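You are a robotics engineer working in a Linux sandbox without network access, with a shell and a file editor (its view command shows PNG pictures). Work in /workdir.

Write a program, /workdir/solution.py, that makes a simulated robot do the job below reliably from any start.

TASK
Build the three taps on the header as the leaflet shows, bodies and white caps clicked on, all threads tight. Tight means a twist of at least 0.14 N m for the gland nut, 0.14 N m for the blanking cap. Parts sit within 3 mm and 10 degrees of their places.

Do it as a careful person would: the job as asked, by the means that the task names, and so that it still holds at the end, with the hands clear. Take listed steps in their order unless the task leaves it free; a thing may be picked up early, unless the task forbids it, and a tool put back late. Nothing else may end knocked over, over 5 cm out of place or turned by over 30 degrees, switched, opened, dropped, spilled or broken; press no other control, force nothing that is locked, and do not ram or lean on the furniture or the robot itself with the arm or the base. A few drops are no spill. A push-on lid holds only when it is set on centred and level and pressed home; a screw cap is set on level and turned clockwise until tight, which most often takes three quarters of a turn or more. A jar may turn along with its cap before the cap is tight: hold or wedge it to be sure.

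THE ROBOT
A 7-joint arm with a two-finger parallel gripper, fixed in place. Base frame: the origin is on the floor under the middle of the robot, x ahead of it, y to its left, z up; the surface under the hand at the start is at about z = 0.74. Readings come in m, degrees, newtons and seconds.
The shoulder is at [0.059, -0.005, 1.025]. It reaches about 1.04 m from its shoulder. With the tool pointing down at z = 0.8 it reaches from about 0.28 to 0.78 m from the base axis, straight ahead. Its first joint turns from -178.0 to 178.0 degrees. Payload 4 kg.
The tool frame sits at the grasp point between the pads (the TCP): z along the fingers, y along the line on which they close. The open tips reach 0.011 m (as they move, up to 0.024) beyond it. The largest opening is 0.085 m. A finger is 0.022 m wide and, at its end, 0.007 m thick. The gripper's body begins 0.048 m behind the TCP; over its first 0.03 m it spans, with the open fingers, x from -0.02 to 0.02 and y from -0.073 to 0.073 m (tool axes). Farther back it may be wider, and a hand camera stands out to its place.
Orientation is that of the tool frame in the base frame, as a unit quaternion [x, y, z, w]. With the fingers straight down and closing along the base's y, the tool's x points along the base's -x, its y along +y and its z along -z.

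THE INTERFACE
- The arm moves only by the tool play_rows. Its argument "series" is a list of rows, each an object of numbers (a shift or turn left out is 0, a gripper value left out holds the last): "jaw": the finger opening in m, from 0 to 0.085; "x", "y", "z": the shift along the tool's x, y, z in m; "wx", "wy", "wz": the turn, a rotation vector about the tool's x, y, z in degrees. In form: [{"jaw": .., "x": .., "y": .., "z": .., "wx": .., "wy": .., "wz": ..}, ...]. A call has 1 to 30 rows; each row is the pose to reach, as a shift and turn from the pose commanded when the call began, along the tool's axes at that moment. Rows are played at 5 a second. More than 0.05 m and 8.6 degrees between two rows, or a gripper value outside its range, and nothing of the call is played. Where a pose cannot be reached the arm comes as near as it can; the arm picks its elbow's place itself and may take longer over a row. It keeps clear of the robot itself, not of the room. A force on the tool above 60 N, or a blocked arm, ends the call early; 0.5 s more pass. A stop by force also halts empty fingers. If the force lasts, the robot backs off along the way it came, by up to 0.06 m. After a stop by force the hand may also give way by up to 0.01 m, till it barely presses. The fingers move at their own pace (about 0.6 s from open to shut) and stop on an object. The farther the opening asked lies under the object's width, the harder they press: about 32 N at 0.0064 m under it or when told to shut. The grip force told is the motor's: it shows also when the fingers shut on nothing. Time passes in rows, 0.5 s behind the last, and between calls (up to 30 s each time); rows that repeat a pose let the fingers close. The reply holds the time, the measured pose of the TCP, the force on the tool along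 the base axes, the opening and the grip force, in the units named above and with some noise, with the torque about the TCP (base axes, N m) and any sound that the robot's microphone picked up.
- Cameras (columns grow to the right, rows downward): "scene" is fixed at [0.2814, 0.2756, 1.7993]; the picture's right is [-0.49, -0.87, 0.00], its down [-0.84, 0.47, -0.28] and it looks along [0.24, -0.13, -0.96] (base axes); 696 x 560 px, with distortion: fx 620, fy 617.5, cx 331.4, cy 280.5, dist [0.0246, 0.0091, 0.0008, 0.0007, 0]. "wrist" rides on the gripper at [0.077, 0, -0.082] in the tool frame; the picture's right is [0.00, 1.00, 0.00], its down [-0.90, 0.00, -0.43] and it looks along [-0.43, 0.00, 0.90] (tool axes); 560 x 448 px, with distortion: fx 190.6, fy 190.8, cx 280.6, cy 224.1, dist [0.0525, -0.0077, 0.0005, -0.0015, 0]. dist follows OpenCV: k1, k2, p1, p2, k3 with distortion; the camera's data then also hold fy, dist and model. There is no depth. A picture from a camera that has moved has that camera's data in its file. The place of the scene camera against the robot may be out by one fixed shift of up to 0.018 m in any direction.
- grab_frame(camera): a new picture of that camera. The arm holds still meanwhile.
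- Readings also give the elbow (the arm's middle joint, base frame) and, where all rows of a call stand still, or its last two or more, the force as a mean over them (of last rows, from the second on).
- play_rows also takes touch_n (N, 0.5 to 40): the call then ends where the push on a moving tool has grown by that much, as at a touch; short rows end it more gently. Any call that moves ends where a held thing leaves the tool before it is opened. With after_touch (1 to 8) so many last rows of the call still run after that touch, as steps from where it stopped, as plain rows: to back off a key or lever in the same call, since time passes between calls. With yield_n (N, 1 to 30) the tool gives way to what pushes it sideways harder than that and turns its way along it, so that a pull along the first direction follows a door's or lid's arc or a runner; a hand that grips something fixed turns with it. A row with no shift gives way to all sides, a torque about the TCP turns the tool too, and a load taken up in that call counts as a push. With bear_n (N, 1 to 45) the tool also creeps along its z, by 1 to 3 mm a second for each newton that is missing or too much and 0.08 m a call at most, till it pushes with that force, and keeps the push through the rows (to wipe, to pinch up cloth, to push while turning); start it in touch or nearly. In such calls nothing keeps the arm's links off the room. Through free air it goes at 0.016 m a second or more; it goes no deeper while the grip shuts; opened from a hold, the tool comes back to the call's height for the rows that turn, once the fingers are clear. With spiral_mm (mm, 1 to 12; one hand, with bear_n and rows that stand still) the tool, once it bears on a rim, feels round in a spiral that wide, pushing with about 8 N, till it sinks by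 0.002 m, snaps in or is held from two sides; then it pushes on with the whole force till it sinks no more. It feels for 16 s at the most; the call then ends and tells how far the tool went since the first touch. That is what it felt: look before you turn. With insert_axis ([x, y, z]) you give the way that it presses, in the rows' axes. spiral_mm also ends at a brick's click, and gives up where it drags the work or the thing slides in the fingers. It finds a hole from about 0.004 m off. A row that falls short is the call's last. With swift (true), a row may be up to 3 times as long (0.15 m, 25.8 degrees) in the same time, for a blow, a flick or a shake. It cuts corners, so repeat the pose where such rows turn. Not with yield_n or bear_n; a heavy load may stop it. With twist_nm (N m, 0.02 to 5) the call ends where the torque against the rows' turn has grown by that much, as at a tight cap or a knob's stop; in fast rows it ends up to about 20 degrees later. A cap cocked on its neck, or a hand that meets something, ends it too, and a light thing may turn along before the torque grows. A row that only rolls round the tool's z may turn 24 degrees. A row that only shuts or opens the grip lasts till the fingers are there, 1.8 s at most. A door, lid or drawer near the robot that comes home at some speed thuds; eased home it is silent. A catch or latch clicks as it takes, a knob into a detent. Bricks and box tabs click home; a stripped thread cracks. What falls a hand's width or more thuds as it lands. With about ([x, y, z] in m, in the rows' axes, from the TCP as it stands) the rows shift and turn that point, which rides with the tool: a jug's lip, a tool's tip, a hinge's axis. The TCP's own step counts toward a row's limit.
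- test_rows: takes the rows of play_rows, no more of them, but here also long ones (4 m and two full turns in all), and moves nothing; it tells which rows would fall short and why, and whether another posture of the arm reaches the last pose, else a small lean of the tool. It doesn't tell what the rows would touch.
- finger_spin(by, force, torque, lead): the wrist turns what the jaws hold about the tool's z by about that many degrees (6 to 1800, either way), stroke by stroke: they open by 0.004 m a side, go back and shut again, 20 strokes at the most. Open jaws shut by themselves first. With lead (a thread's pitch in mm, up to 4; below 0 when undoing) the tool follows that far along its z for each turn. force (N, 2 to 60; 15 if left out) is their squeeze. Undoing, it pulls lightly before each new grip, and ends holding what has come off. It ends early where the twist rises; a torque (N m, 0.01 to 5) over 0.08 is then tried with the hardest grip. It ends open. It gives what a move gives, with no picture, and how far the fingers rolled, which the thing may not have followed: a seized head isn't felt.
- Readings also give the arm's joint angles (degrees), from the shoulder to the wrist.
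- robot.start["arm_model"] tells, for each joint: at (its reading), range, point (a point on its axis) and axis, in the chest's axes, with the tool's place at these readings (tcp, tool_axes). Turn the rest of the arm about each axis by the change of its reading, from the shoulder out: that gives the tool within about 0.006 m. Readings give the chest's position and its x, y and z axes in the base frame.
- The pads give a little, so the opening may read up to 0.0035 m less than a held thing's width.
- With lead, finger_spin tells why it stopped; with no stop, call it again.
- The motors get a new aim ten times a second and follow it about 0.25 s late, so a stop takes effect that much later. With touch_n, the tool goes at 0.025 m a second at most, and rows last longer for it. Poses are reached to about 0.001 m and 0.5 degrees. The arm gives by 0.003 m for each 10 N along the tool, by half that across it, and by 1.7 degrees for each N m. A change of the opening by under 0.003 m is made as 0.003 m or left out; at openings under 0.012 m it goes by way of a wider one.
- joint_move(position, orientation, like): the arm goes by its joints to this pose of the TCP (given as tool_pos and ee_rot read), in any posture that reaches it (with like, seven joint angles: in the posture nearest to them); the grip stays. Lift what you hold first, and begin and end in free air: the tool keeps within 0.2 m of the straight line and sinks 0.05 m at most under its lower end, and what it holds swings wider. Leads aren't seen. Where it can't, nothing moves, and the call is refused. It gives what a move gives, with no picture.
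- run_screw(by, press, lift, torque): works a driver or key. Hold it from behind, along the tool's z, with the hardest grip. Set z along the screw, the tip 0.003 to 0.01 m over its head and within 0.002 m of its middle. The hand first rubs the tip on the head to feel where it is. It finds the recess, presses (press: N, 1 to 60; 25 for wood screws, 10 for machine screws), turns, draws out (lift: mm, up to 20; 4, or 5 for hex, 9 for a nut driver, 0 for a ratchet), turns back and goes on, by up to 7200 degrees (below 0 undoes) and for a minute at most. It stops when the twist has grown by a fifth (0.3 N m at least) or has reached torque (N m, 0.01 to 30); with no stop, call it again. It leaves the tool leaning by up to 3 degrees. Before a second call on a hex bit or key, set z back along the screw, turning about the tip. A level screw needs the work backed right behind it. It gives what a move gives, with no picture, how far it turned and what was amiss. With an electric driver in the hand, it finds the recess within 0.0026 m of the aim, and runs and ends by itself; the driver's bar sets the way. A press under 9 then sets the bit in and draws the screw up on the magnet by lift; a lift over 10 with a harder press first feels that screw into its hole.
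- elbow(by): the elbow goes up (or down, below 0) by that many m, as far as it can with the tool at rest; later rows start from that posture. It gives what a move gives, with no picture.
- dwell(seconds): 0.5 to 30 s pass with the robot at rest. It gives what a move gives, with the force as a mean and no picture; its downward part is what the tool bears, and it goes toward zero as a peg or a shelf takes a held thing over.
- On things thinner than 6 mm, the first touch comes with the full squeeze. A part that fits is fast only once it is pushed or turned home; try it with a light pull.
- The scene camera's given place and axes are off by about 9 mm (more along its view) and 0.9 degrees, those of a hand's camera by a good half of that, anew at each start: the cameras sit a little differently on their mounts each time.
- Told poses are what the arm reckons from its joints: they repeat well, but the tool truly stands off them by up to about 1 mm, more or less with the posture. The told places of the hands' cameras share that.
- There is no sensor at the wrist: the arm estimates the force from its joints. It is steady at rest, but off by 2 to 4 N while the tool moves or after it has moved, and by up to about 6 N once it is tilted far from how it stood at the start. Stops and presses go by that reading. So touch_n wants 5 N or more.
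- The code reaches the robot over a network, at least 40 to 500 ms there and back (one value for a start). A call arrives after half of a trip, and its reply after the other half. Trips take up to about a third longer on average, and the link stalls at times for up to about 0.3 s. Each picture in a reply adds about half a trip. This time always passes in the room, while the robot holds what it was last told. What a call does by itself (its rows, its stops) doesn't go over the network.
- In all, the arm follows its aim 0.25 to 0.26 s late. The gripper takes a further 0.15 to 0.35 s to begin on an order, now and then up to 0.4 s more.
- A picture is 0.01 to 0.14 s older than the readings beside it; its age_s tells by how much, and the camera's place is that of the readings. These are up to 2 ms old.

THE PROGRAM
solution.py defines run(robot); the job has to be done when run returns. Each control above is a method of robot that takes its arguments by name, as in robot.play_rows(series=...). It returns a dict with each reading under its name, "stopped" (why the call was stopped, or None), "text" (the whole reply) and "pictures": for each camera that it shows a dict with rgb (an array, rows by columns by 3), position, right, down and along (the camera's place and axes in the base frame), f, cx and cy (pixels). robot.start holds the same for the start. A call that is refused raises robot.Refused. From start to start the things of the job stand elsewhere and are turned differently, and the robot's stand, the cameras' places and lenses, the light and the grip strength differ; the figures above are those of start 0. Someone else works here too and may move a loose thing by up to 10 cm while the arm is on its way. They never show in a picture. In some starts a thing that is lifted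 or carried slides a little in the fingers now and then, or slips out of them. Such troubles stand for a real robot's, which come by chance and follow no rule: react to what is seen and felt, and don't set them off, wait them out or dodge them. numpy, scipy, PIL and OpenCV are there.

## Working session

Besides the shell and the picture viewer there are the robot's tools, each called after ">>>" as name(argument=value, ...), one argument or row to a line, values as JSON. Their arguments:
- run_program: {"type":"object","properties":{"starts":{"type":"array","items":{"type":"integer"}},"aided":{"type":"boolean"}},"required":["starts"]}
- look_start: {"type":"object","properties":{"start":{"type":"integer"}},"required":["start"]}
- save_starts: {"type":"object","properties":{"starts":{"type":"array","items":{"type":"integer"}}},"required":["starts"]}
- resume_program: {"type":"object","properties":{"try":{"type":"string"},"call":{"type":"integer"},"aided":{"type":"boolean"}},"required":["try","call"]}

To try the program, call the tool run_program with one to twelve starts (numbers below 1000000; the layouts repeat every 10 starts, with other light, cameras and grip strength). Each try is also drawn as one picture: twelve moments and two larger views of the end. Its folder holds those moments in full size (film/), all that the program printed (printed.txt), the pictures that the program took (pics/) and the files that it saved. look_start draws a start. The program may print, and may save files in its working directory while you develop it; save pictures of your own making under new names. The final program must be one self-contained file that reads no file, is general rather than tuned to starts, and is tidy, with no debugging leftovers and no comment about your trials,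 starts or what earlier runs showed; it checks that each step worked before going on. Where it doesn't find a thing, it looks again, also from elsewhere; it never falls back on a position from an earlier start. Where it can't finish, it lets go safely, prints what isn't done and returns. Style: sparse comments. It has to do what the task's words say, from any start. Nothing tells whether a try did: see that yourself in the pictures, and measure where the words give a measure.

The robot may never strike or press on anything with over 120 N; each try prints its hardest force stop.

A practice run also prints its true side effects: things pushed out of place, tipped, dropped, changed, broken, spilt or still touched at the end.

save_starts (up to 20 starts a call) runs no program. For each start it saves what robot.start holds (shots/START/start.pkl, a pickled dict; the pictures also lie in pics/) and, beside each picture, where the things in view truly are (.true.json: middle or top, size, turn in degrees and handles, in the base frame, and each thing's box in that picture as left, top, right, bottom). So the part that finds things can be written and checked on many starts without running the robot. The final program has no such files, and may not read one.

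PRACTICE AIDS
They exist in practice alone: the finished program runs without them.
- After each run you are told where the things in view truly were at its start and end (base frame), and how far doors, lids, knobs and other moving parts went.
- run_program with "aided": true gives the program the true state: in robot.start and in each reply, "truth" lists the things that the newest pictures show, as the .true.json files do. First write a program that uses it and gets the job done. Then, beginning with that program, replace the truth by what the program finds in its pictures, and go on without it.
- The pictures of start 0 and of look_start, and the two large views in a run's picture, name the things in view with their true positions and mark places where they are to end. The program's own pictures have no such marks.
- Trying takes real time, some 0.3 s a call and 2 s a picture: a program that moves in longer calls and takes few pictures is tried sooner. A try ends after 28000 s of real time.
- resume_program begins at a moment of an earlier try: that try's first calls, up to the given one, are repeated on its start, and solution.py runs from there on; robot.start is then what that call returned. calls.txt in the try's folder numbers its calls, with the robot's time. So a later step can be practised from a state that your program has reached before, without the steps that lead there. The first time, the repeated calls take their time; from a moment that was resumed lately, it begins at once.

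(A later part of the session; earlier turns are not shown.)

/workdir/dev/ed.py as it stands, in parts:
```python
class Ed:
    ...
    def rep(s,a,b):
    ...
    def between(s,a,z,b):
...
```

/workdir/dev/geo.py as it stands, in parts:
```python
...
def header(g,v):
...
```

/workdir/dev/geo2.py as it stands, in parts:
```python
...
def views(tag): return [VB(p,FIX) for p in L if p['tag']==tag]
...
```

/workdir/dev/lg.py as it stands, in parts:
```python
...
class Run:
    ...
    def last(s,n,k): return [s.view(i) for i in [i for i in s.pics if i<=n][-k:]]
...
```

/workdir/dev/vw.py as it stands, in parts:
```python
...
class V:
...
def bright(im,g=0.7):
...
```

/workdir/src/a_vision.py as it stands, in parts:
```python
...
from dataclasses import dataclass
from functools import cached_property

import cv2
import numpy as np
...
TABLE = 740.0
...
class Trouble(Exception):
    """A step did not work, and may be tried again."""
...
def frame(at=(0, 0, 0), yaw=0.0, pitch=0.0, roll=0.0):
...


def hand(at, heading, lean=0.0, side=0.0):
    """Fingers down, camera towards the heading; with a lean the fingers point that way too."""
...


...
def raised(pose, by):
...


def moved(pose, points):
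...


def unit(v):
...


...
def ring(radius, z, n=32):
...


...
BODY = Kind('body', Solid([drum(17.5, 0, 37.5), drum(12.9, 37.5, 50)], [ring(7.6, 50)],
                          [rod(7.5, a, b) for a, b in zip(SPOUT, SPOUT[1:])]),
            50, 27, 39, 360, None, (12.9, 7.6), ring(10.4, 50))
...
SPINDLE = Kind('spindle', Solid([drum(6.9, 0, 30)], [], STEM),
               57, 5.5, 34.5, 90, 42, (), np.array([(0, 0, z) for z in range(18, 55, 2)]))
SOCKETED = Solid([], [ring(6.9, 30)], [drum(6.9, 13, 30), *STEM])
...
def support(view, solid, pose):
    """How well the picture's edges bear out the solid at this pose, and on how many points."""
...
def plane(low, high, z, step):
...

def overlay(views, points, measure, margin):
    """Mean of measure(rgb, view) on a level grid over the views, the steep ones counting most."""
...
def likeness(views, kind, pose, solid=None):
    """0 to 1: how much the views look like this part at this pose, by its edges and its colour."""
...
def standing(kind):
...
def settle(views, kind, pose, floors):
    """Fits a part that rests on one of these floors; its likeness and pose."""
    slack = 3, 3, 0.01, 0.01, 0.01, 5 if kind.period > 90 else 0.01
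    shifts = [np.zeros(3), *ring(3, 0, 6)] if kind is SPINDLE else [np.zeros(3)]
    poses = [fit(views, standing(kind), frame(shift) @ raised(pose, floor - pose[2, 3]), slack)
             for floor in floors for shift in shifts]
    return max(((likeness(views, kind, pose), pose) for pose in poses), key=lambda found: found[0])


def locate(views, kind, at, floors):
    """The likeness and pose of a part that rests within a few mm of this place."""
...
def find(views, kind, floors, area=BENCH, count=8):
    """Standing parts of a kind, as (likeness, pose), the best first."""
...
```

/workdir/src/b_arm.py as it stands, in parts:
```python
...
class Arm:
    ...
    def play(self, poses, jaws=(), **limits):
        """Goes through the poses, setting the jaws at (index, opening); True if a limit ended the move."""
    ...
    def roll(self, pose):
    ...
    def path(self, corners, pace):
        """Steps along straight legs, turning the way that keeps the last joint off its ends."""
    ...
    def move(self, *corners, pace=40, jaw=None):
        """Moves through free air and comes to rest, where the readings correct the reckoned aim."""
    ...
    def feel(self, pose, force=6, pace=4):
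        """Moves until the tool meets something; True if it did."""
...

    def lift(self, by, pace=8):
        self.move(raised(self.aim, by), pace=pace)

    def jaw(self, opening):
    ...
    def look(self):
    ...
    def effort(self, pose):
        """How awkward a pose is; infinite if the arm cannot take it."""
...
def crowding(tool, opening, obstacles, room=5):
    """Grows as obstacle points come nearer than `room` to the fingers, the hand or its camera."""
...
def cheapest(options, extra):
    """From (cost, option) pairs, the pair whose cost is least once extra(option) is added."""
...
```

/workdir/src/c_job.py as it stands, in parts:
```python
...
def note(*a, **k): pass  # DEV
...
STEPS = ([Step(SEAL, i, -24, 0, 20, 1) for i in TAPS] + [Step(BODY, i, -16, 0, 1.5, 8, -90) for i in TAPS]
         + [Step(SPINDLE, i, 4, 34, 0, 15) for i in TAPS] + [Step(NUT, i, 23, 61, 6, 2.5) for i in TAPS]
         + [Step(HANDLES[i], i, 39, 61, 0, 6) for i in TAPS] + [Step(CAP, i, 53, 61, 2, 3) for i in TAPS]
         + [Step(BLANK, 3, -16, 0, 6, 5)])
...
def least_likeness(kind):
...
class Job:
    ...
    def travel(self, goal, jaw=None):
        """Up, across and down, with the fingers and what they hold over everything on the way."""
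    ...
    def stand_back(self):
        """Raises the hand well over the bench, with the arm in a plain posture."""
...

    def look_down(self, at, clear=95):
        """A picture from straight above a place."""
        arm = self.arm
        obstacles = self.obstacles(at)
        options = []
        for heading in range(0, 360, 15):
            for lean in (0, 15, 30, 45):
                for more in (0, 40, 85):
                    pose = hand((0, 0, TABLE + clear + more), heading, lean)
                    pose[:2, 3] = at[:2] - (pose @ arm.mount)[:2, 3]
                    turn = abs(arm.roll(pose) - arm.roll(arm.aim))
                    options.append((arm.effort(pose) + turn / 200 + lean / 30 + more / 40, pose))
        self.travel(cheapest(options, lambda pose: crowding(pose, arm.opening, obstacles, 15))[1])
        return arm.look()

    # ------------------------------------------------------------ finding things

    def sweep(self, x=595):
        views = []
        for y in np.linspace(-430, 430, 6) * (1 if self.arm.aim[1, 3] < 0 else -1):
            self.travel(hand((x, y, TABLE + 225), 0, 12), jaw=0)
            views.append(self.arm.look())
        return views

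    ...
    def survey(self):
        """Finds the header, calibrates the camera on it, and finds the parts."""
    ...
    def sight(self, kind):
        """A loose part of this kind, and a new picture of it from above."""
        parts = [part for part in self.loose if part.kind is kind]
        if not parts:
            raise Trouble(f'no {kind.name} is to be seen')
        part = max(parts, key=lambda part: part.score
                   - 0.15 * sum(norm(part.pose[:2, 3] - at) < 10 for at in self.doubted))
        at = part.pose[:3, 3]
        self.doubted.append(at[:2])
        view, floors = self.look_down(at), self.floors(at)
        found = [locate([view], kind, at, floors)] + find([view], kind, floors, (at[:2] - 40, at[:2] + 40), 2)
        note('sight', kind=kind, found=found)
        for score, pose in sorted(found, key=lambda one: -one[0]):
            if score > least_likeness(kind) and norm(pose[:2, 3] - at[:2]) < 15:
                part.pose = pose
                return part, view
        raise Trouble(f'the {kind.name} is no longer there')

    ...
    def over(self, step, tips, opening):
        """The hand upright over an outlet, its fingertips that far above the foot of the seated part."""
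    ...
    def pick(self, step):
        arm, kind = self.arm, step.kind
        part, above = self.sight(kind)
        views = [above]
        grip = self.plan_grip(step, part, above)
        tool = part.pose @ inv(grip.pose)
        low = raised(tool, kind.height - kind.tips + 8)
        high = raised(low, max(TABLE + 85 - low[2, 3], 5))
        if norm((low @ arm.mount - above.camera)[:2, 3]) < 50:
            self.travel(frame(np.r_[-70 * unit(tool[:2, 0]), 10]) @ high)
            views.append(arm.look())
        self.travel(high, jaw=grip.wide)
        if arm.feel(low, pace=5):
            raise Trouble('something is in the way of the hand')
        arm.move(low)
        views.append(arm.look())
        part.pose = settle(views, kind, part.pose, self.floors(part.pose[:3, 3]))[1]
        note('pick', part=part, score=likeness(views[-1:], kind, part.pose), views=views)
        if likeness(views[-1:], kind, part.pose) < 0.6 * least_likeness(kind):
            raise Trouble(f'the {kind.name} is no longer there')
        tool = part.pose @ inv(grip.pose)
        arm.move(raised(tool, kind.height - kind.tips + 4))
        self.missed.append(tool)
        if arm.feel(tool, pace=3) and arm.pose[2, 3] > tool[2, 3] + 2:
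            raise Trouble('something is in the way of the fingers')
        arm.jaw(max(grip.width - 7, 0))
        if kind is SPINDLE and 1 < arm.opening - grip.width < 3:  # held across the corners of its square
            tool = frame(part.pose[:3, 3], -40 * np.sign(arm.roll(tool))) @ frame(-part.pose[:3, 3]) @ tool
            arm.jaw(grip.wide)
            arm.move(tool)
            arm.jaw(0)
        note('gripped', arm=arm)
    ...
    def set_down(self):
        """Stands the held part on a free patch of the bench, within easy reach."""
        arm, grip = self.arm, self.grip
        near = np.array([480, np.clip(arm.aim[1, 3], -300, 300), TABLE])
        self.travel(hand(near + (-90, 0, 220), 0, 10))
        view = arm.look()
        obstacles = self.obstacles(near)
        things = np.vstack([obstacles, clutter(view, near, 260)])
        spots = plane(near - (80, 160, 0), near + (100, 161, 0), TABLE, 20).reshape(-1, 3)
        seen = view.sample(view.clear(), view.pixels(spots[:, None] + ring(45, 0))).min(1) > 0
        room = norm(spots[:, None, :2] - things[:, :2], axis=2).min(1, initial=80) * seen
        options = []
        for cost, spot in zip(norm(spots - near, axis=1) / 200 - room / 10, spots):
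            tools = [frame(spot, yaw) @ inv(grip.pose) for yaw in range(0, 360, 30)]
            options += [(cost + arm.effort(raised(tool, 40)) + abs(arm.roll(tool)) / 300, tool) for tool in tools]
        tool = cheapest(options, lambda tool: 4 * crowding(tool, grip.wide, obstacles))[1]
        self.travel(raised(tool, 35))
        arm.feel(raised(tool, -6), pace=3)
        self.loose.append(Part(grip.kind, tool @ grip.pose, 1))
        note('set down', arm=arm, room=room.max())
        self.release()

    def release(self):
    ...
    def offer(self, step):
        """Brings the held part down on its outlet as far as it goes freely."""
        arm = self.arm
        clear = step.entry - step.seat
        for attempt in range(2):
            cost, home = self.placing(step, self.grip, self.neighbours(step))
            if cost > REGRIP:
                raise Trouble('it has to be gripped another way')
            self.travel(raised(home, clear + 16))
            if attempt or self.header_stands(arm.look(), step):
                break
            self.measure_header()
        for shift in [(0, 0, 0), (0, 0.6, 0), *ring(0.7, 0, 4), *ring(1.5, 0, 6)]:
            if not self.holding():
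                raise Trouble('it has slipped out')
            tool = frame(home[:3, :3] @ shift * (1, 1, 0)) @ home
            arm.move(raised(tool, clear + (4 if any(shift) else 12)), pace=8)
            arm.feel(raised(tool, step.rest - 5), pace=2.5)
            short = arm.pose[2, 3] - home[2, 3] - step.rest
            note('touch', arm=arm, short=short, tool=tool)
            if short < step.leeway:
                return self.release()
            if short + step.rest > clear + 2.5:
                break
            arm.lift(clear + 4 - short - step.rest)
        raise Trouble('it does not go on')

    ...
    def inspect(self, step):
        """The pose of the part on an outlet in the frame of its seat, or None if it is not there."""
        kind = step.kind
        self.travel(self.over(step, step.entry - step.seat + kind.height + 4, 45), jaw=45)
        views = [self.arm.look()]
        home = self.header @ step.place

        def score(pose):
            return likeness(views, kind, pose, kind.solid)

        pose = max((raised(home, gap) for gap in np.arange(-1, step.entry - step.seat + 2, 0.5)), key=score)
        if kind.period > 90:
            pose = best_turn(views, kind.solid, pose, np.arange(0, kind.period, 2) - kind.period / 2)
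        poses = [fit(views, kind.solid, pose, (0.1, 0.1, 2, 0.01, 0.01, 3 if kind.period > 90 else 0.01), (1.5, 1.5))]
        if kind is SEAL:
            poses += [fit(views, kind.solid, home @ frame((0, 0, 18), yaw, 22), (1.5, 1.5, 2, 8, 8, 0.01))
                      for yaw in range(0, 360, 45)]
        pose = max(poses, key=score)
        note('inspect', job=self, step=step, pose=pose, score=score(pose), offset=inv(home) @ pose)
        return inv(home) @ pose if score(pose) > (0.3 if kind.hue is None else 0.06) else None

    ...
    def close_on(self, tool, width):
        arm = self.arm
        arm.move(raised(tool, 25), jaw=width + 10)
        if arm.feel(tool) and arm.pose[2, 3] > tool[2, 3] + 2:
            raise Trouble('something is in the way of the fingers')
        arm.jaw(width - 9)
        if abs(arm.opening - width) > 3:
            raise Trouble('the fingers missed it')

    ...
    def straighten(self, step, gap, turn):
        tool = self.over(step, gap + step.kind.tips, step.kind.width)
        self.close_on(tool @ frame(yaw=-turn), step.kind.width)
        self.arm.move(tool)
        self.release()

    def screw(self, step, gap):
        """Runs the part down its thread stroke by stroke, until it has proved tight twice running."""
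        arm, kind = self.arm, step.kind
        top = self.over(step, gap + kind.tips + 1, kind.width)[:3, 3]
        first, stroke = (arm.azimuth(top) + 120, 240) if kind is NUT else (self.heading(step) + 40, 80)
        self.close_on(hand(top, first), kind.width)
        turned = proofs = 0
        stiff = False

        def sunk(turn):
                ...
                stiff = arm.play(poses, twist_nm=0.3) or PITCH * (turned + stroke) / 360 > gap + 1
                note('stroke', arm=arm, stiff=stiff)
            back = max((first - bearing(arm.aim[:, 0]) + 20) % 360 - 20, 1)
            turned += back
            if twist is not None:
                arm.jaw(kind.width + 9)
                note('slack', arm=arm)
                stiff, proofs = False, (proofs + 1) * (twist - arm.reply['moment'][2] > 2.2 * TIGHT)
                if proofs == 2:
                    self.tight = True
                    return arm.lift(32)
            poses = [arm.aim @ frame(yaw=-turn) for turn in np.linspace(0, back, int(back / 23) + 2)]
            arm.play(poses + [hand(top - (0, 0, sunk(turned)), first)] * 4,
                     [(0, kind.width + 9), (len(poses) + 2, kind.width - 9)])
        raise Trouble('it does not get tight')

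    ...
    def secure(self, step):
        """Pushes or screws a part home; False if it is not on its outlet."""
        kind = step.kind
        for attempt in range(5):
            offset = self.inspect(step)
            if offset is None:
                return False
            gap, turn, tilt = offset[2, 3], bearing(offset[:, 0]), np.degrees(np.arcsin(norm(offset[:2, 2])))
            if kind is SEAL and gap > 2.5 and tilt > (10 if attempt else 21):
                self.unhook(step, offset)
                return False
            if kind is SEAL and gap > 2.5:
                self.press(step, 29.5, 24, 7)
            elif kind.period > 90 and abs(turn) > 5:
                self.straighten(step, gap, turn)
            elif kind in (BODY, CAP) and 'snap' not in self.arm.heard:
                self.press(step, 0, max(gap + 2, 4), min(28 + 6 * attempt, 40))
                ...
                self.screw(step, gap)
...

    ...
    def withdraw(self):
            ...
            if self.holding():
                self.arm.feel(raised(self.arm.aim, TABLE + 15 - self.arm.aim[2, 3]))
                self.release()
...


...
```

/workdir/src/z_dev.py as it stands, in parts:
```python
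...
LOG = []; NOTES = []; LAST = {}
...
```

```bash
cd /workdir/dev; cat > e_.py <<'E'
from ed import Ed
a=Ed('a_vision.py')
a.rep("""np.array([(0, 0, z) for z in range(18, 55, 2)]))""","""np.vstack([ring(5.5, 28, 8), [(0, 0, z) for z in range(18, 55, 2)]]))""")
a.rep("""    return max(((likeness(views, kind, pose), pose) for pose in poses), key=lambda found: found[0])
""","""    pose = max(poses, key=lambda pose: np.mean([support(view, standing(kind), pose)[0] for view in views]))
    return likeness(views, kind, pose), pose
""")
b=Ed('b_arm.py')
b.rep('''    def lift(self, by''','''    def descend(self, pose, allowance=2, pace=4):
        """Feels its way down; True if it came within the allowance. A lone touch may be the force reading's noise."""
        for _ in range(4):
            before = self.pose[2, 3]
            if not self.feel(pose, pace=pace) or self.pose[2, 3] < pose[2, 3] + allowance:
                return True
            if self.pose[2, 3] > before - 1.5:
                break
        return False

    def lift(self, by''')
b.rep("""        for _ in range(4):
            before = self.pose[2, 3]
            if not""","""        before = np.inf
        while True:
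            if not""")
b.rep("""                break
        return False

    def lift""","""                return False
            before = self.pose[2, 3]

    def lift""")
c=Ed('c_job.py')
c.between("    def look_down","    # ------------------------------------------------------------ finding",'''    def look_down(self, at, clear=95, aside=0, unlike=()):
        """A picture of a place from above, or from a little aside and away from the cameras of other views."""
        arm = self.arm
        obstacles = self.obstacles(at)
        options = []
        for heading, lean, more in product(range(0, 360, 15), (0, 15, 30, 45), (0, 40, 85)):
            for shift in ring(aside, 0, 4 if aside else 1):
                pose = hand((0, 0, TABLE + clear + more), heading, lean)
                camera = (pose @ arm.mount)[:3, 3]
                back = (camera[2] - TABLE) * np.tan(np.radians(max(lean - 10, 0)))
                eye = moved(frame(at, heading), (-back - abs(shift[0]), shift[1], 0))[:2]
                pose[:2, 3] = eye - camera[:2]
                cost = arm.effort(pose) + abs(arm.roll(pose) - arm.roll(arm.aim)) / 200 + lean / 30 + more / 40
                options.append((cost + sum(max(60 - norm(eye - other[:2, 3]), 0) for other in unlike) / 10, pose))
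        self.travel(cheapest(options, lambda pose: crowding(pose, arm.opening, obstacles, 15))[1])
        return arm.look()

''')
c.rep("""        view, floors = self.look_down(at), self.floors(at)
        found = [locate([view], kind, at, floors)] + find([view], kind, floors, (at[:2] - 40, at[:2] + 40), 2)
""","""        view, floors = self.look_down(at, aside=50 * (kind is SPINDLE)), self.floors(at)  # brass glares from above
        found = [settle([view], kind, part.pose, floors), locate([view], kind, at, floors),
                 *find([view], kind, floors, (at[:2] - 40, at[:2] + 40), 2)]
""")
c.between("        low = raised(tool, kind.height - kind.tips + 8)","        note('pick'","""        low = tool @ frame((0, 0, (kind.height - kind.tips + 8) / tool[2, 2]))
        if norm((low @ arm.mount - above.camera)[:2, 3]) < 50 or kind is SPINDLE:
            views.append(self.look_down(part.pose[:3, 3], aside=65, unlike=(above.camera, low @ arm.mount)))
        self.travel(raised(low, max(TABLE + 85 - low[2, 3], 5)), jaw=grip.wide)
        if not arm.descend(low, pace=5):
            raise Trouble('something is in the way of the hand')
        arm.move(low)
        views.append(arm.look())
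        planned, floors = part.pose, self.floors(part.pose[:3, 3])
        part.pose = (locate(views, kind, planned[:3, 3], floors) if kind is BODY
                     else settle(views, kind, planned, floors))[1]
""")
c.rep("""        if likeness(views[-1:], kind, part.pose) < 0.6 * least_likeness(kind):""","""        if likeness(views[-1:], kind, part.pose) < 0.6 * least_likeness(kind) or planned[:, 0] @ part.pose[:, 0] < 0.98:""")
c.rep("""        if arm.feel(tool, pace=3) and arm.pose[2, 3] > tool[2, 3] + 2:""","""        if not arm.descend(tool, pace=3):""")
c.rep("""        arm.feel(raised(tool, -6), pace=3)""","""        arm.descend(raised(tool, -6), 8, pace=3)""")
c.rep("""            arm.feel(raised(tool, step.rest - 5), pace=2.5)""","""            arm.descend(raised(tool, step.rest - 5), 8, pace=2.5)""")
c.rep("""        if arm.feel(tool) and arm.pose[2, 3] > tool[2, 3] + 2:""","""        if not arm.descend(tool):""")
c.rep("""                self.arm.feel(raised(self.arm.aim,""","""                self.arm.descend(raised(self.arm.aim,""")
c.rep("""        self.travel(self.over(step, step.entry - step.seat + kind.height + 4, 45), jaw=45)
""","""        tool = self.over(step, step.entry - step.seat + kind.height + 4, 45)
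        self.travel(tool @ frame((-35 * (kind is BODY), 0, 0)), jaw=45)
""")
c.between("        tool = self.over(step, gap + step.kind.tips, step.kind.width)","    def screw","""        arm, kind = self.arm, step.kind
        tools = [self.over(step, gap + kind.tips, kind.width) @ frame(yaw=yaw)
                 for yaw in range(0, 360, 30 if kind is BODY else 180)]
        tool = min(tools, key=lambda tool: abs(arm.roll(tool) + turn / 2))
        self.close_on(tool @ frame(yaw=-turn), kind.width)
        arm.move(tool)
        self.release()

""")
c.rep("proved tight twice running","proved tight three times running")
c.rep("if proofs == 2:","if proofs == 3:")
a.rep("from functools import cached_property\n","from functools import cached_property\nfrom itertools import product\n")
E
python e_.py; cat > x3.py <<'E'

import random
def _run(robot):
    job = Job(robot); arm = job.arm
    job.survey()
    rnd = random.Random(int(1e4 * robot.start['tool_pos'][0]))
    for step in STEPS[3:]:
        try:
            job.pick(step)
            at = arm.aim[:3, 3]
            goal = np.array([rnd.uniform(360, 460), rnd.uniform(-450, 450), rnd.uniform(850, 915)])
            tool = frame(goal - at) @ arm.aim
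            start = raised(arm.aim, goal[2] - at[2])
            way = unit(goal - start[:3, 3])
            poses = arm.path([start, frame(40 * way) @ tool], 30)
            arm.play(poses + poses[-1:] * 3, [(max(len(poses) - 4, 0), job.grip.width + 4)])
            job.grip = None
            arm.lift(30)
            print('dropped', step.kind.name, goal)
        except Trouble as t:
            print(step, t)
            with suppress(Trouble): job.release(); job.stand_back(); job.loose = [p for p in job.loose if not any(norm(p.pose[:2,3] - d) < 10 for d in job.doubted)]
    job.stand_back()
    print('final', len(LOG))
    job.sweep(); job.sweep(450); job.sweep(350)
E
../src/build ../dev/x3.py
```

```text
(no output)
```

>>> run_program(
  starts=[41,42,43,44],
  aided=true,
)

```text
start 41: the program ran to its end; ended at 532 s after 278 calls; force stops 0; side effects: none; picture: runs/020_start41/film.png
truly, at the start (base frame, m): tap header middle [0.575, 0.17, 0.775], turned -90.0 degrees; outlet seal middle [0.525, 0.532, 0.748], turned -90.0 degrees; tap spindle middle [0.52, -0.03, 0.772], turned -90.0 degrees; red wing handle middle [0.701, 0.056, 0.747], turned 64.0 degrees; outlet seal middle [0.525, 0.452, 0.748], turned -90.0 degrees; tap spindle middle [0.52, -0.11, 0.772], turned -90.0 degrees; blue wing handle middle [0.757, -0.122, 0.751], turned 173.0 degrees; outlet seal middle [0.525, 0.372, 0.748], turned -90.0 degrees; tap spindle middle [0.52, -0.19, 0.772], turned -90.0 degrees; orange wing handle middle [0.639, -0.106, 0.751], turned 142.0 degrees; tap body middle [0.557, 0.603, 0.769], turned -129.0 degrees; gland nut middle [0.617, -0.2, 0.752], turned 177.0 degrees; handle cap middle [0.769, 0.015, 0.747], turned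 23.0 degrees; tap body middle [0.722, 0.564, 0.769], turned -7.0 degrees; gland nut middle [0.694, -0.181, 0.752], turned -142.0 degrees; handle cap middle [0.77, -0.074, 0.751], turned 62.0 degrees
truly, at the end (base frame, m): tap header middle [0.575, 0.17, 0.775], turned -90.0 degrees; outlet seal middle [0.525, 0.531, 0.748], turned -90.0 degrees; tap spindle middle [0.468, -0.275, 0.747], turned 14.0 degrees; red wing handle middle [0.423, 0.003, 0.747], turned 67.0 degrees; outlet seal middle [0.525, 0.451, 0.748], turned -90.0 degrees; tap spindle middle [0.39, -0.214, 0.747], turned 77.0 degrees; blue wing handle middle [0.409, 0.044, 0.749], turned -160.0 degrees; outlet seal middle [0.525, 0.371, 0.748], turned -90.0 degrees; tap spindle middle [0.355, -0.38, 0.747], turned -63.0 degrees; orange wing handle middle [0.455, 0.411, 0.747], turned 141.0 degrees; tap body middle [0.369, -0.153, 0.765], turned -142.0 degrees; gland nut middle [0.366, 0.395, 0.748], turned -86.0 degrees; handle cap middle [0.44, 0.308, 0.747], turned 26.0 degrees; tap body middle [0.701, 0.173, 0.759], turned 156.0 degrees; gland nut middle [0.668, -0.224, 0.752], turned -143.0 degrees; handle cap middle [0.55, 0.098, 0.757], turned 81.0 degrees

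start 42: the program ran to its end; ended at 571 s after 273 calls; force stops 0; side effects: none; picture: runs/020_start42/film.png
truly, at the start (base frame, m): tap header middle [0.575, -0.03, 0.775], turned -90.0 degrees; outlet seal middle [0.517, 0.331, 0.748], turned -89.0 degrees; tap spindle middle [0.52, -0.23, 0.772], turned -90.0 degrees; red wing handle middle [0.776, -0.135, 0.747], turned -153.0 degrees; outlet seal middle [0.519, 0.251, 0.748], turned -89.0 degrees; tap spindle middle [0.52, -0.31, 0.772], turned -90.0 degrees; blue wing handle middle [0.721, -0.271, 0.751], turned 19.0 degrees; outlet seal middle [0.521, 0.171, 0.748], turned -89.0 degrees; tap spindle middle [0.52, -0.39, 0.772], turned -90.0 degrees; orange wing handle middle [0.791, -0.223, 0.751], turned 12.0 degrees; tap body middle [0.684, 0.37, 0.769], turned 42.0 degrees; gland nut middle [0.699, -0.383, 0.752], turned 76.0 degrees; handle cap middle [0.785, -0.291, 0.751], turned -139.0 degrees; tap body middle [0.604, 0.261, 0.769], turned 21.0 degrees; gland nut middle [0.65, -0.317, 0.752], turned -173.0 degrees; handle cap middle [0.695, -0.141, 0.747], turned 158.0 degrees
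truly, at the end (base frame, m):

start 43: the program ran to its end; ended at 517 s after 282 calls; force stops 0; side effects: header body0 on the floor; picture: runs/020_start43/film.png
truly, at the start (base frame, m): tap header middle [0.636, -0.09, 0.775], turned -20.0 degrees; outlet seal middle [0.524, 0.238, 0.748], turned -91.0 degrees; tap spindle middle [0.52, -0.33, 0.772], turned -90.0 degrees; red wing handle middle [0.69, -0.237, 0.747], turned 98.0 degrees; outlet seal middle [0.522, 0.158, 0.748], turned -91.0 degrees; tap spindle middle [0.52, -0.41, 0.772], turned -90.0 degrees; blue wing handle middle [0.74, -0.442, 0.751], turned 27.0 degrees; outlet seal middle [0.52, 0.078, 0.748], turned -91.0 degrees; tap spindle middle [0.52, -0.49, 0.772], turned -90.0 degrees; orange wing handle middle [0.636, -0.48, 0.751], turned 123.0 degrees; tap body middle [0.713, 0.268, 0.769], turned -148.0 degrees; gland nut middle [0.747, -0.317, 0.752], turned -95.0 degrees; handle cap middle [0.75, -0.253, 0.747], turned -102.0 degrees; tap body middle [0.625, 0.16, 0.769], turned -11.0 degrees; gland nut middle [0.58, -0.41, 0.752], turned -90.0 degrees; handle cap middle [0.58, -0.348, 0.751], turned -110.0 degrees
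truly, at the end (base frame, m): tap header middle [0.636, -0.09, 0.775], turned -20.0 degrees; outlet seal middle [0.524, 0.238, 0.748], turned -91.0 degrees; tap spindle middle [0.429, -0.359, 0.747], turned -97.0 degrees; red wing handle middle [0.433, 0.196, 0.747], turned 162.0 degrees; outlet seal middle [0.522, 0.158, 0.748], turned -91.0 degrees; tap spindle middle [0.383, -0.125, 0.747], turned 73.0 degrees; blue wing handle middle [0.513, -0.354, 0.753], turned -48.0 degrees; outlet seal middle [0.52, 0.078, 0.748], turned -91.0 degrees; tap spindle middle [0.417, 0.35, 0.747], turned -180.0 degrees; orange wing handle middle [0.418, -0.259, 0.749], turned 100.0 degrees; gland nut middle [0.467, 0.336, 0.754], turned -136.0 degrees; handle cap middle [0.439, -0.381, 0.747], turned -93.0 degrees; tap body middle [0.473, -0.31, 0.761], turned -124.0 degrees; gland nut middle [0.412, -0.096, 0.758], turned 16.0 degrees; handle cap middle [0.222, 0.003, 0.748], turned -157.0 degrees; tap body middle [0.44, 0.136, 0.764], turned -91.0 degrees

start 44: the program ran to its end; ended at 560 s after 279 calls; force stops 0; side effects: none; picture: runs/020_start44/film.png
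truly, at the start (base frame, m): tap header middle [0.575, -0.03, 0.775], turned -90.0 degrees; outlet seal middle [0.525, 0.332, 0.748], turned -90.0 degrees; tap spindle middle [0.52, -0.23, 0.772], turned -90.0 degrees; red wing handle middle [0.679, -0.398, 0.751], turned -106.0 degrees; outlet seal middle [0.525, 0.252, 0.748], turned -90.0 degrees; tap spindle middle [0.52, -0.31, 0.772], turned -90.0 degrees; blue wing handle middle [0.58, -0.324, 0.751], turned -86.0 degrees; outlet seal middle [0.525, 0.172, 0.748], turned -90.0 degrees; tap spindle middle [0.52, -0.39, 0.772], turned -90.0 degrees; orange wing handle middle [0.609, -0.401, 0.751], turned 115.0 degrees; tap body middle [0.703, 0.342, 0.769], turned -59.0 degrees; gland nut middle [0.734, -0.148, 0.748], turned 83.0 degrees; handle cap middle [0.659, -0.244, 0.751], turned -78.0 degrees; tap body middle [0.601, 0.245, 0.769], turned -75.0 degrees; gland nut middle [0.727, -0.086, 0.748], turned 134.0 degrees; handle cap middle [0.754, -0.403, 0.751], turned -78.0 degrees
truly, at the end (base frame, m): tap header middle [0.575, -0.03, 0.775], turned -90.0 degrees; outlet seal middle [0.525, 0.332, 0.748], turned -90.0 degrees; tap spindle middle [0.433, 0.021, 0.747], turned -128.0 degrees; red wing handle middle [0.464, -0.194, 0.749], turned -116.0 degrees; outlet seal middle [0.525, 0.252, 0.748], turned -90.0 degrees; tap spindle middle [0.381, -0.284, 0.747], turned -88.0 degrees; blue wing handle middle [0.398, -0.008, 0.747], turned -85.0 degrees; outlet seal middle [0.525, 0.172, 0.748], turned -90.0 degrees; tap spindle middle [0.413, 0.345, 0.747], turned -77.0 degrees; orange wing handle middle [0.459, 0.075, 0.747], turned 123.0 degrees; tap body middle [0.517, -0.351, 0.757],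 turned -177.0 degrees; gland nut middle [0.44, -0.079, 0.748], turned 87.0 degrees; handle cap middle [0.435, 0.383, 0.747], turned -74.0 degrees; tap body middle [0.385, 0.425, 0.753], turned 130.0 degrees; gland nut middle [0.452, -0.279, 0.748], turned 118.0 degrees; handle cap middle [0.429, 0.081, 0.747], turned -23.0 degrees
```

```bash
cd /workdir/dev; python - <<'E'
from lg import *
ims=[]
for s in (41,42,43,44):
    r=Run(20,s); V=r.last(9999,18)
    T={(t['name'],tuple(np.round(t['centre'],2))):t for v in V for t in v.truth or []}
    print(s,' | '.join(f"{t['name'].split()[-1]} z{t['centre'][2]*1000:.0f} t{t['tilt']}" for k,t in sorted(T.items(),key=lambda kv:kv[0][0].split()[-1]) if 'seal' not in k[0] and 'head' not in k[0]))
    pts=plane((300,-520),(560,520),745,0.68)
    im=np.dstack([overlay(V[6:],pts,lambda rgb,v:rgb[...,c],5) for c in range(3)])
    ims.append(np.rot90(bright(im,.7)))
cv2.imwrite('/workdir/v/a.png',np.vstack(ims)[...,::-1])
E
./sm 020 | grep -v -e dropped -e calibr -e thud
```

```text
41 body z765 t0 | body z759 t153 | cap z747 t0 | cap z757 t180 | handle z747 t0 | handle z749 t90 | handle z747 t0 | nut z748 t180 | nut z752 t0 | spindle z747 t90 | spindle z747 t90 | spindle z747 t90
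42 
43 body z13 t90 | body z761 t75 | cap z747 t0 | cap z748 t86 | handle z747 t0 | handle z753 t90 | handle z749 t90 | nut z754 t159 | nut z758 t90 | spindle z747 t90 | spindle z747 t90 | spindle z747 t90
44 body z757 t90 | body z753 t90 | cap z747 t0 | cap z747 t180 | handle z749 t90 | handle z747 t0 | handle z747 t0 | nut z748 t0 | nut z748 t0 | spindle z747 t90 | spindle z747 t90 | spindle z747 t90
#### /workdir/runs/020_start41
    # 46 STOP stopped in row 20: the held thing left the tool; the commanded pose is now the measured one
body on the HOT outlet stopped in row 20: the held thing left the tool; the commanded pose is now the measured one
gland nut on the COLD outlet the gland nut is no longer there
final 242
LAST 
#### /workdir/runs/020_start42
final 237
LAST 
#### /workdir/runs/020_start43
final 246
LAST 
#### /workdir/runs/020_start44
blanking cap on the spare outlet the blanking cap is no longer there
final 242
LAST 
```

View /workdir/v/a.png

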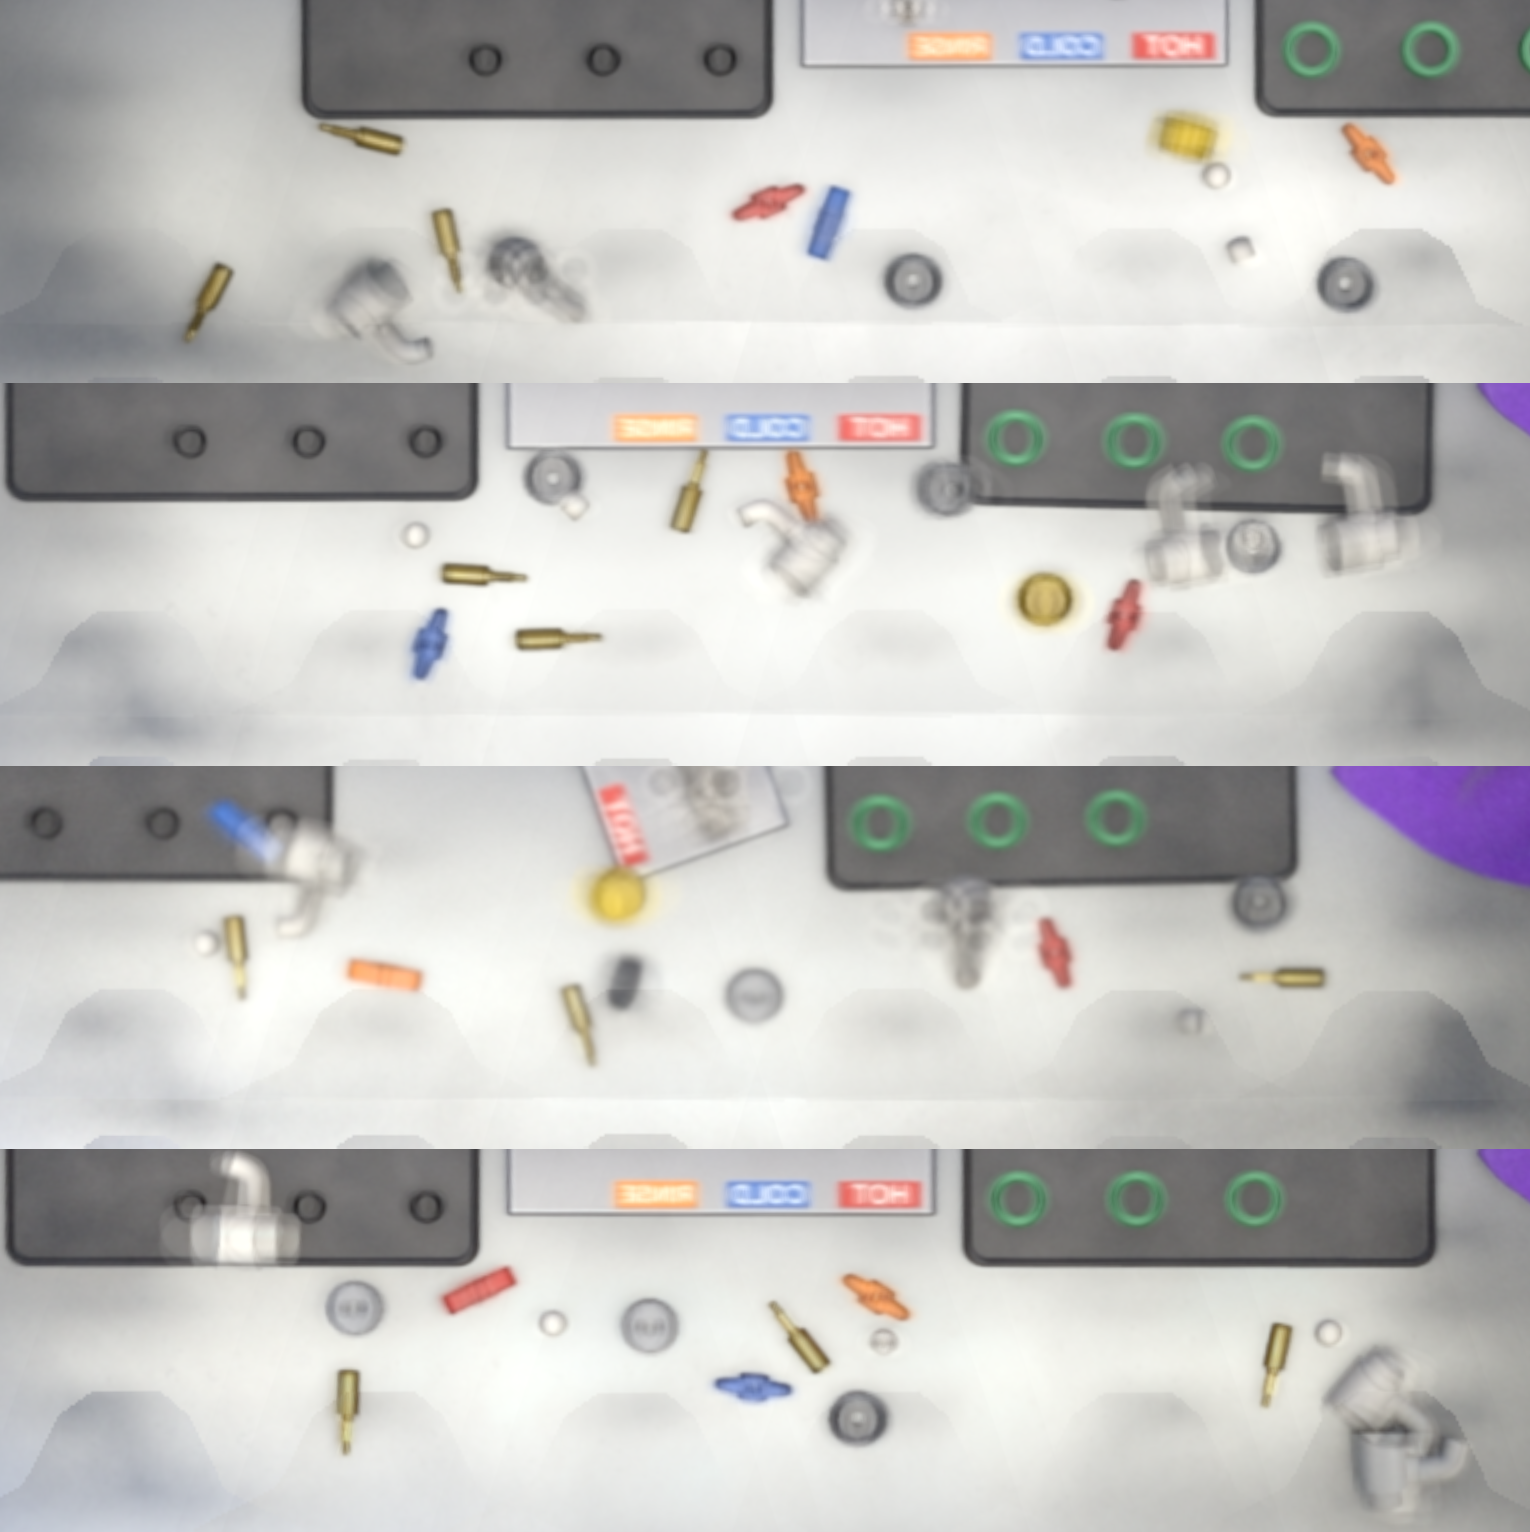

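```bash
cd /workdir/dev; cp -r ../src ../src_020; cat > x4.py <<'E'

def _run(robot):
    import os
    job = Job(robot); arm = job.arm
    job.header, arm.mount, spots = DATA
    arm.jaw(0)
    for at in spots:
        at = np.r_[at, 745.0]
        try:
            a = job.look_down(at, 110); b = job.look_down(at, 110, 65, (a.camera,)); c = job.look_down(at, 110, 65, (a.camera, b.camera))
            NOTES.append(('three', len(LOG), dict(at=at)))
        except Trouble as t: print(at, t)
    NOTES.append(('calibrated', 0, dict(mount=arm.mount, header=job.header)))
E
python - <<'E'
from lg import *
px={41:[(365,138),(447,245),(208,300),(375,300),(768,203),(830,222),(912,280),(1187,137),(1216,176),(1239,250),(1345,283),(1368,153)],
42:[(415,535),(480,575),(430,644),(555,638),(552,477),(574,505),(688,495),(805,555),(945,488),(1044,599),(1180,555),(1253,546),(1360,540)],
43:[(240,828),(315,865),(205,943),(236,950),(385,975),(617,895),(625,982),(754,995),(1190,1021),(1258,902),(1285,977)],
44:[(235,1235),(355,1307),(479,1291),(552,1323),(883,1340),(857,1417),(1328,1332),(1370,1390),(1385,1470),(800,1340)]}
for k,(s,L) in enumerate(px.items()):
    r=Run(20,s); spots=[(560-(y-383*k)*0.68,-520+x*0.68) for x,y in L]+([(701,173),(550,98)] if s==41 else [])
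    open(f'd{s}.py','w').write(f"\nDATA = np.array({r.header.tolist()}), np.array({r.mount.tolist()}), {spots}\n"); print(s,len(r.log))
E
../src/build ../dev/x4.py ../dev/d41.py
```

```text
41 278
42 273
43 282
44 279
```

>>> resume_program(
  try="020_start41",
  call=278,
  aided=true,
)

```text
start 41: the program ran to its end; ended at 623 s after 86 calls; force stops 0; side effects: none; picture: runs/021_start41/film.png
truly, at the start (base frame, m): tap header middle [0.575, 0.17, 0.775], turned -90.0 degrees; outlet seal middle [0.525, 0.532, 0.748], turned -90.0 degrees; tap spindle middle [0.52, -0.03, 0.772], turned -90.0 degrees; red wing handle middle [0.701, 0.056, 0.747], turned 64.0 degrees; outlet seal middle [0.525, 0.452, 0.748], turned -90.0 degrees; tap spindle middle [0.52, -0.11, 0.772], turned -90.0 degrees; blue wing handle middle [0.757, -0.122, 0.751], turned 173.0 degrees; outlet seal middle [0.525, 0.372, 0.748], turned -90.0 degrees; tap spindle middle [0.52, -0.19, 0.772], turned -90.0 degrees; orange wing handle middle [0.639, -0.106, 0.751], turned 142.0 degrees; tap body middle [0.557, 0.603, 0.769], turned -129.0 degrees; gland nut middle [0.617, -0.2, 0.752], turned 177.0 degrees; handle cap middle [0.769, 0.015, 0.747], turned 23.0 degrees; tap body middle [0.722, 0.564, 0.769], turned -7.0 degrees; gland nut middle [0.694, -0.181, 0.752], turned -142.0 degrees; handle cap middle [0.77, -0.074, 0.751], turned 62.0 degrees
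truly, at the end (base frame, m): tap header middle [0.575, 0.17, 0.775], turned -90.0 degrees; outlet seal middle [0.525, 0.531, 0.748], turned -90.0 degrees; tap spindle middle [0.468, -0.275, 0.747], turned 14.0 degrees; red wing handle middle [0.423, 0.003, 0.747], turned 67.0 degrees; outlet seal middle [0.525, 0.451, 0.748], turned -90.0 degrees; tap spindle middle [0.39, -0.214, 0.747], turned 77.0 degrees; blue wing handle middle [0.409, 0.044, 0.749], turned -160.0 degrees; outlet seal middle [0.525, 0.371, 0.748], turned -90.0 degrees; orange wing handle middle [0.455, 0.411, 0.747], turned 141.0 degrees; tap body middle [0.369, -0.153, 0.765], turned -142.0 degrees; gland nut middle [0.366, 0.395, 0.748], turned -86.0 degrees; handle cap middle [0.44, 0.308, 0.747], turned 26.0 degrees; tap body middle [0.701, 0.173, 0.759], turned 156.0 degrees; gland nut middle [0.668, -0.224, 0.752], turned -143.0 degrees; handle cap middle [0.55, 0.098, 0.757], turned 81.0 degrees; tap body middle [0.341, -0.257, 0.753], turned -37.0 degrees
```

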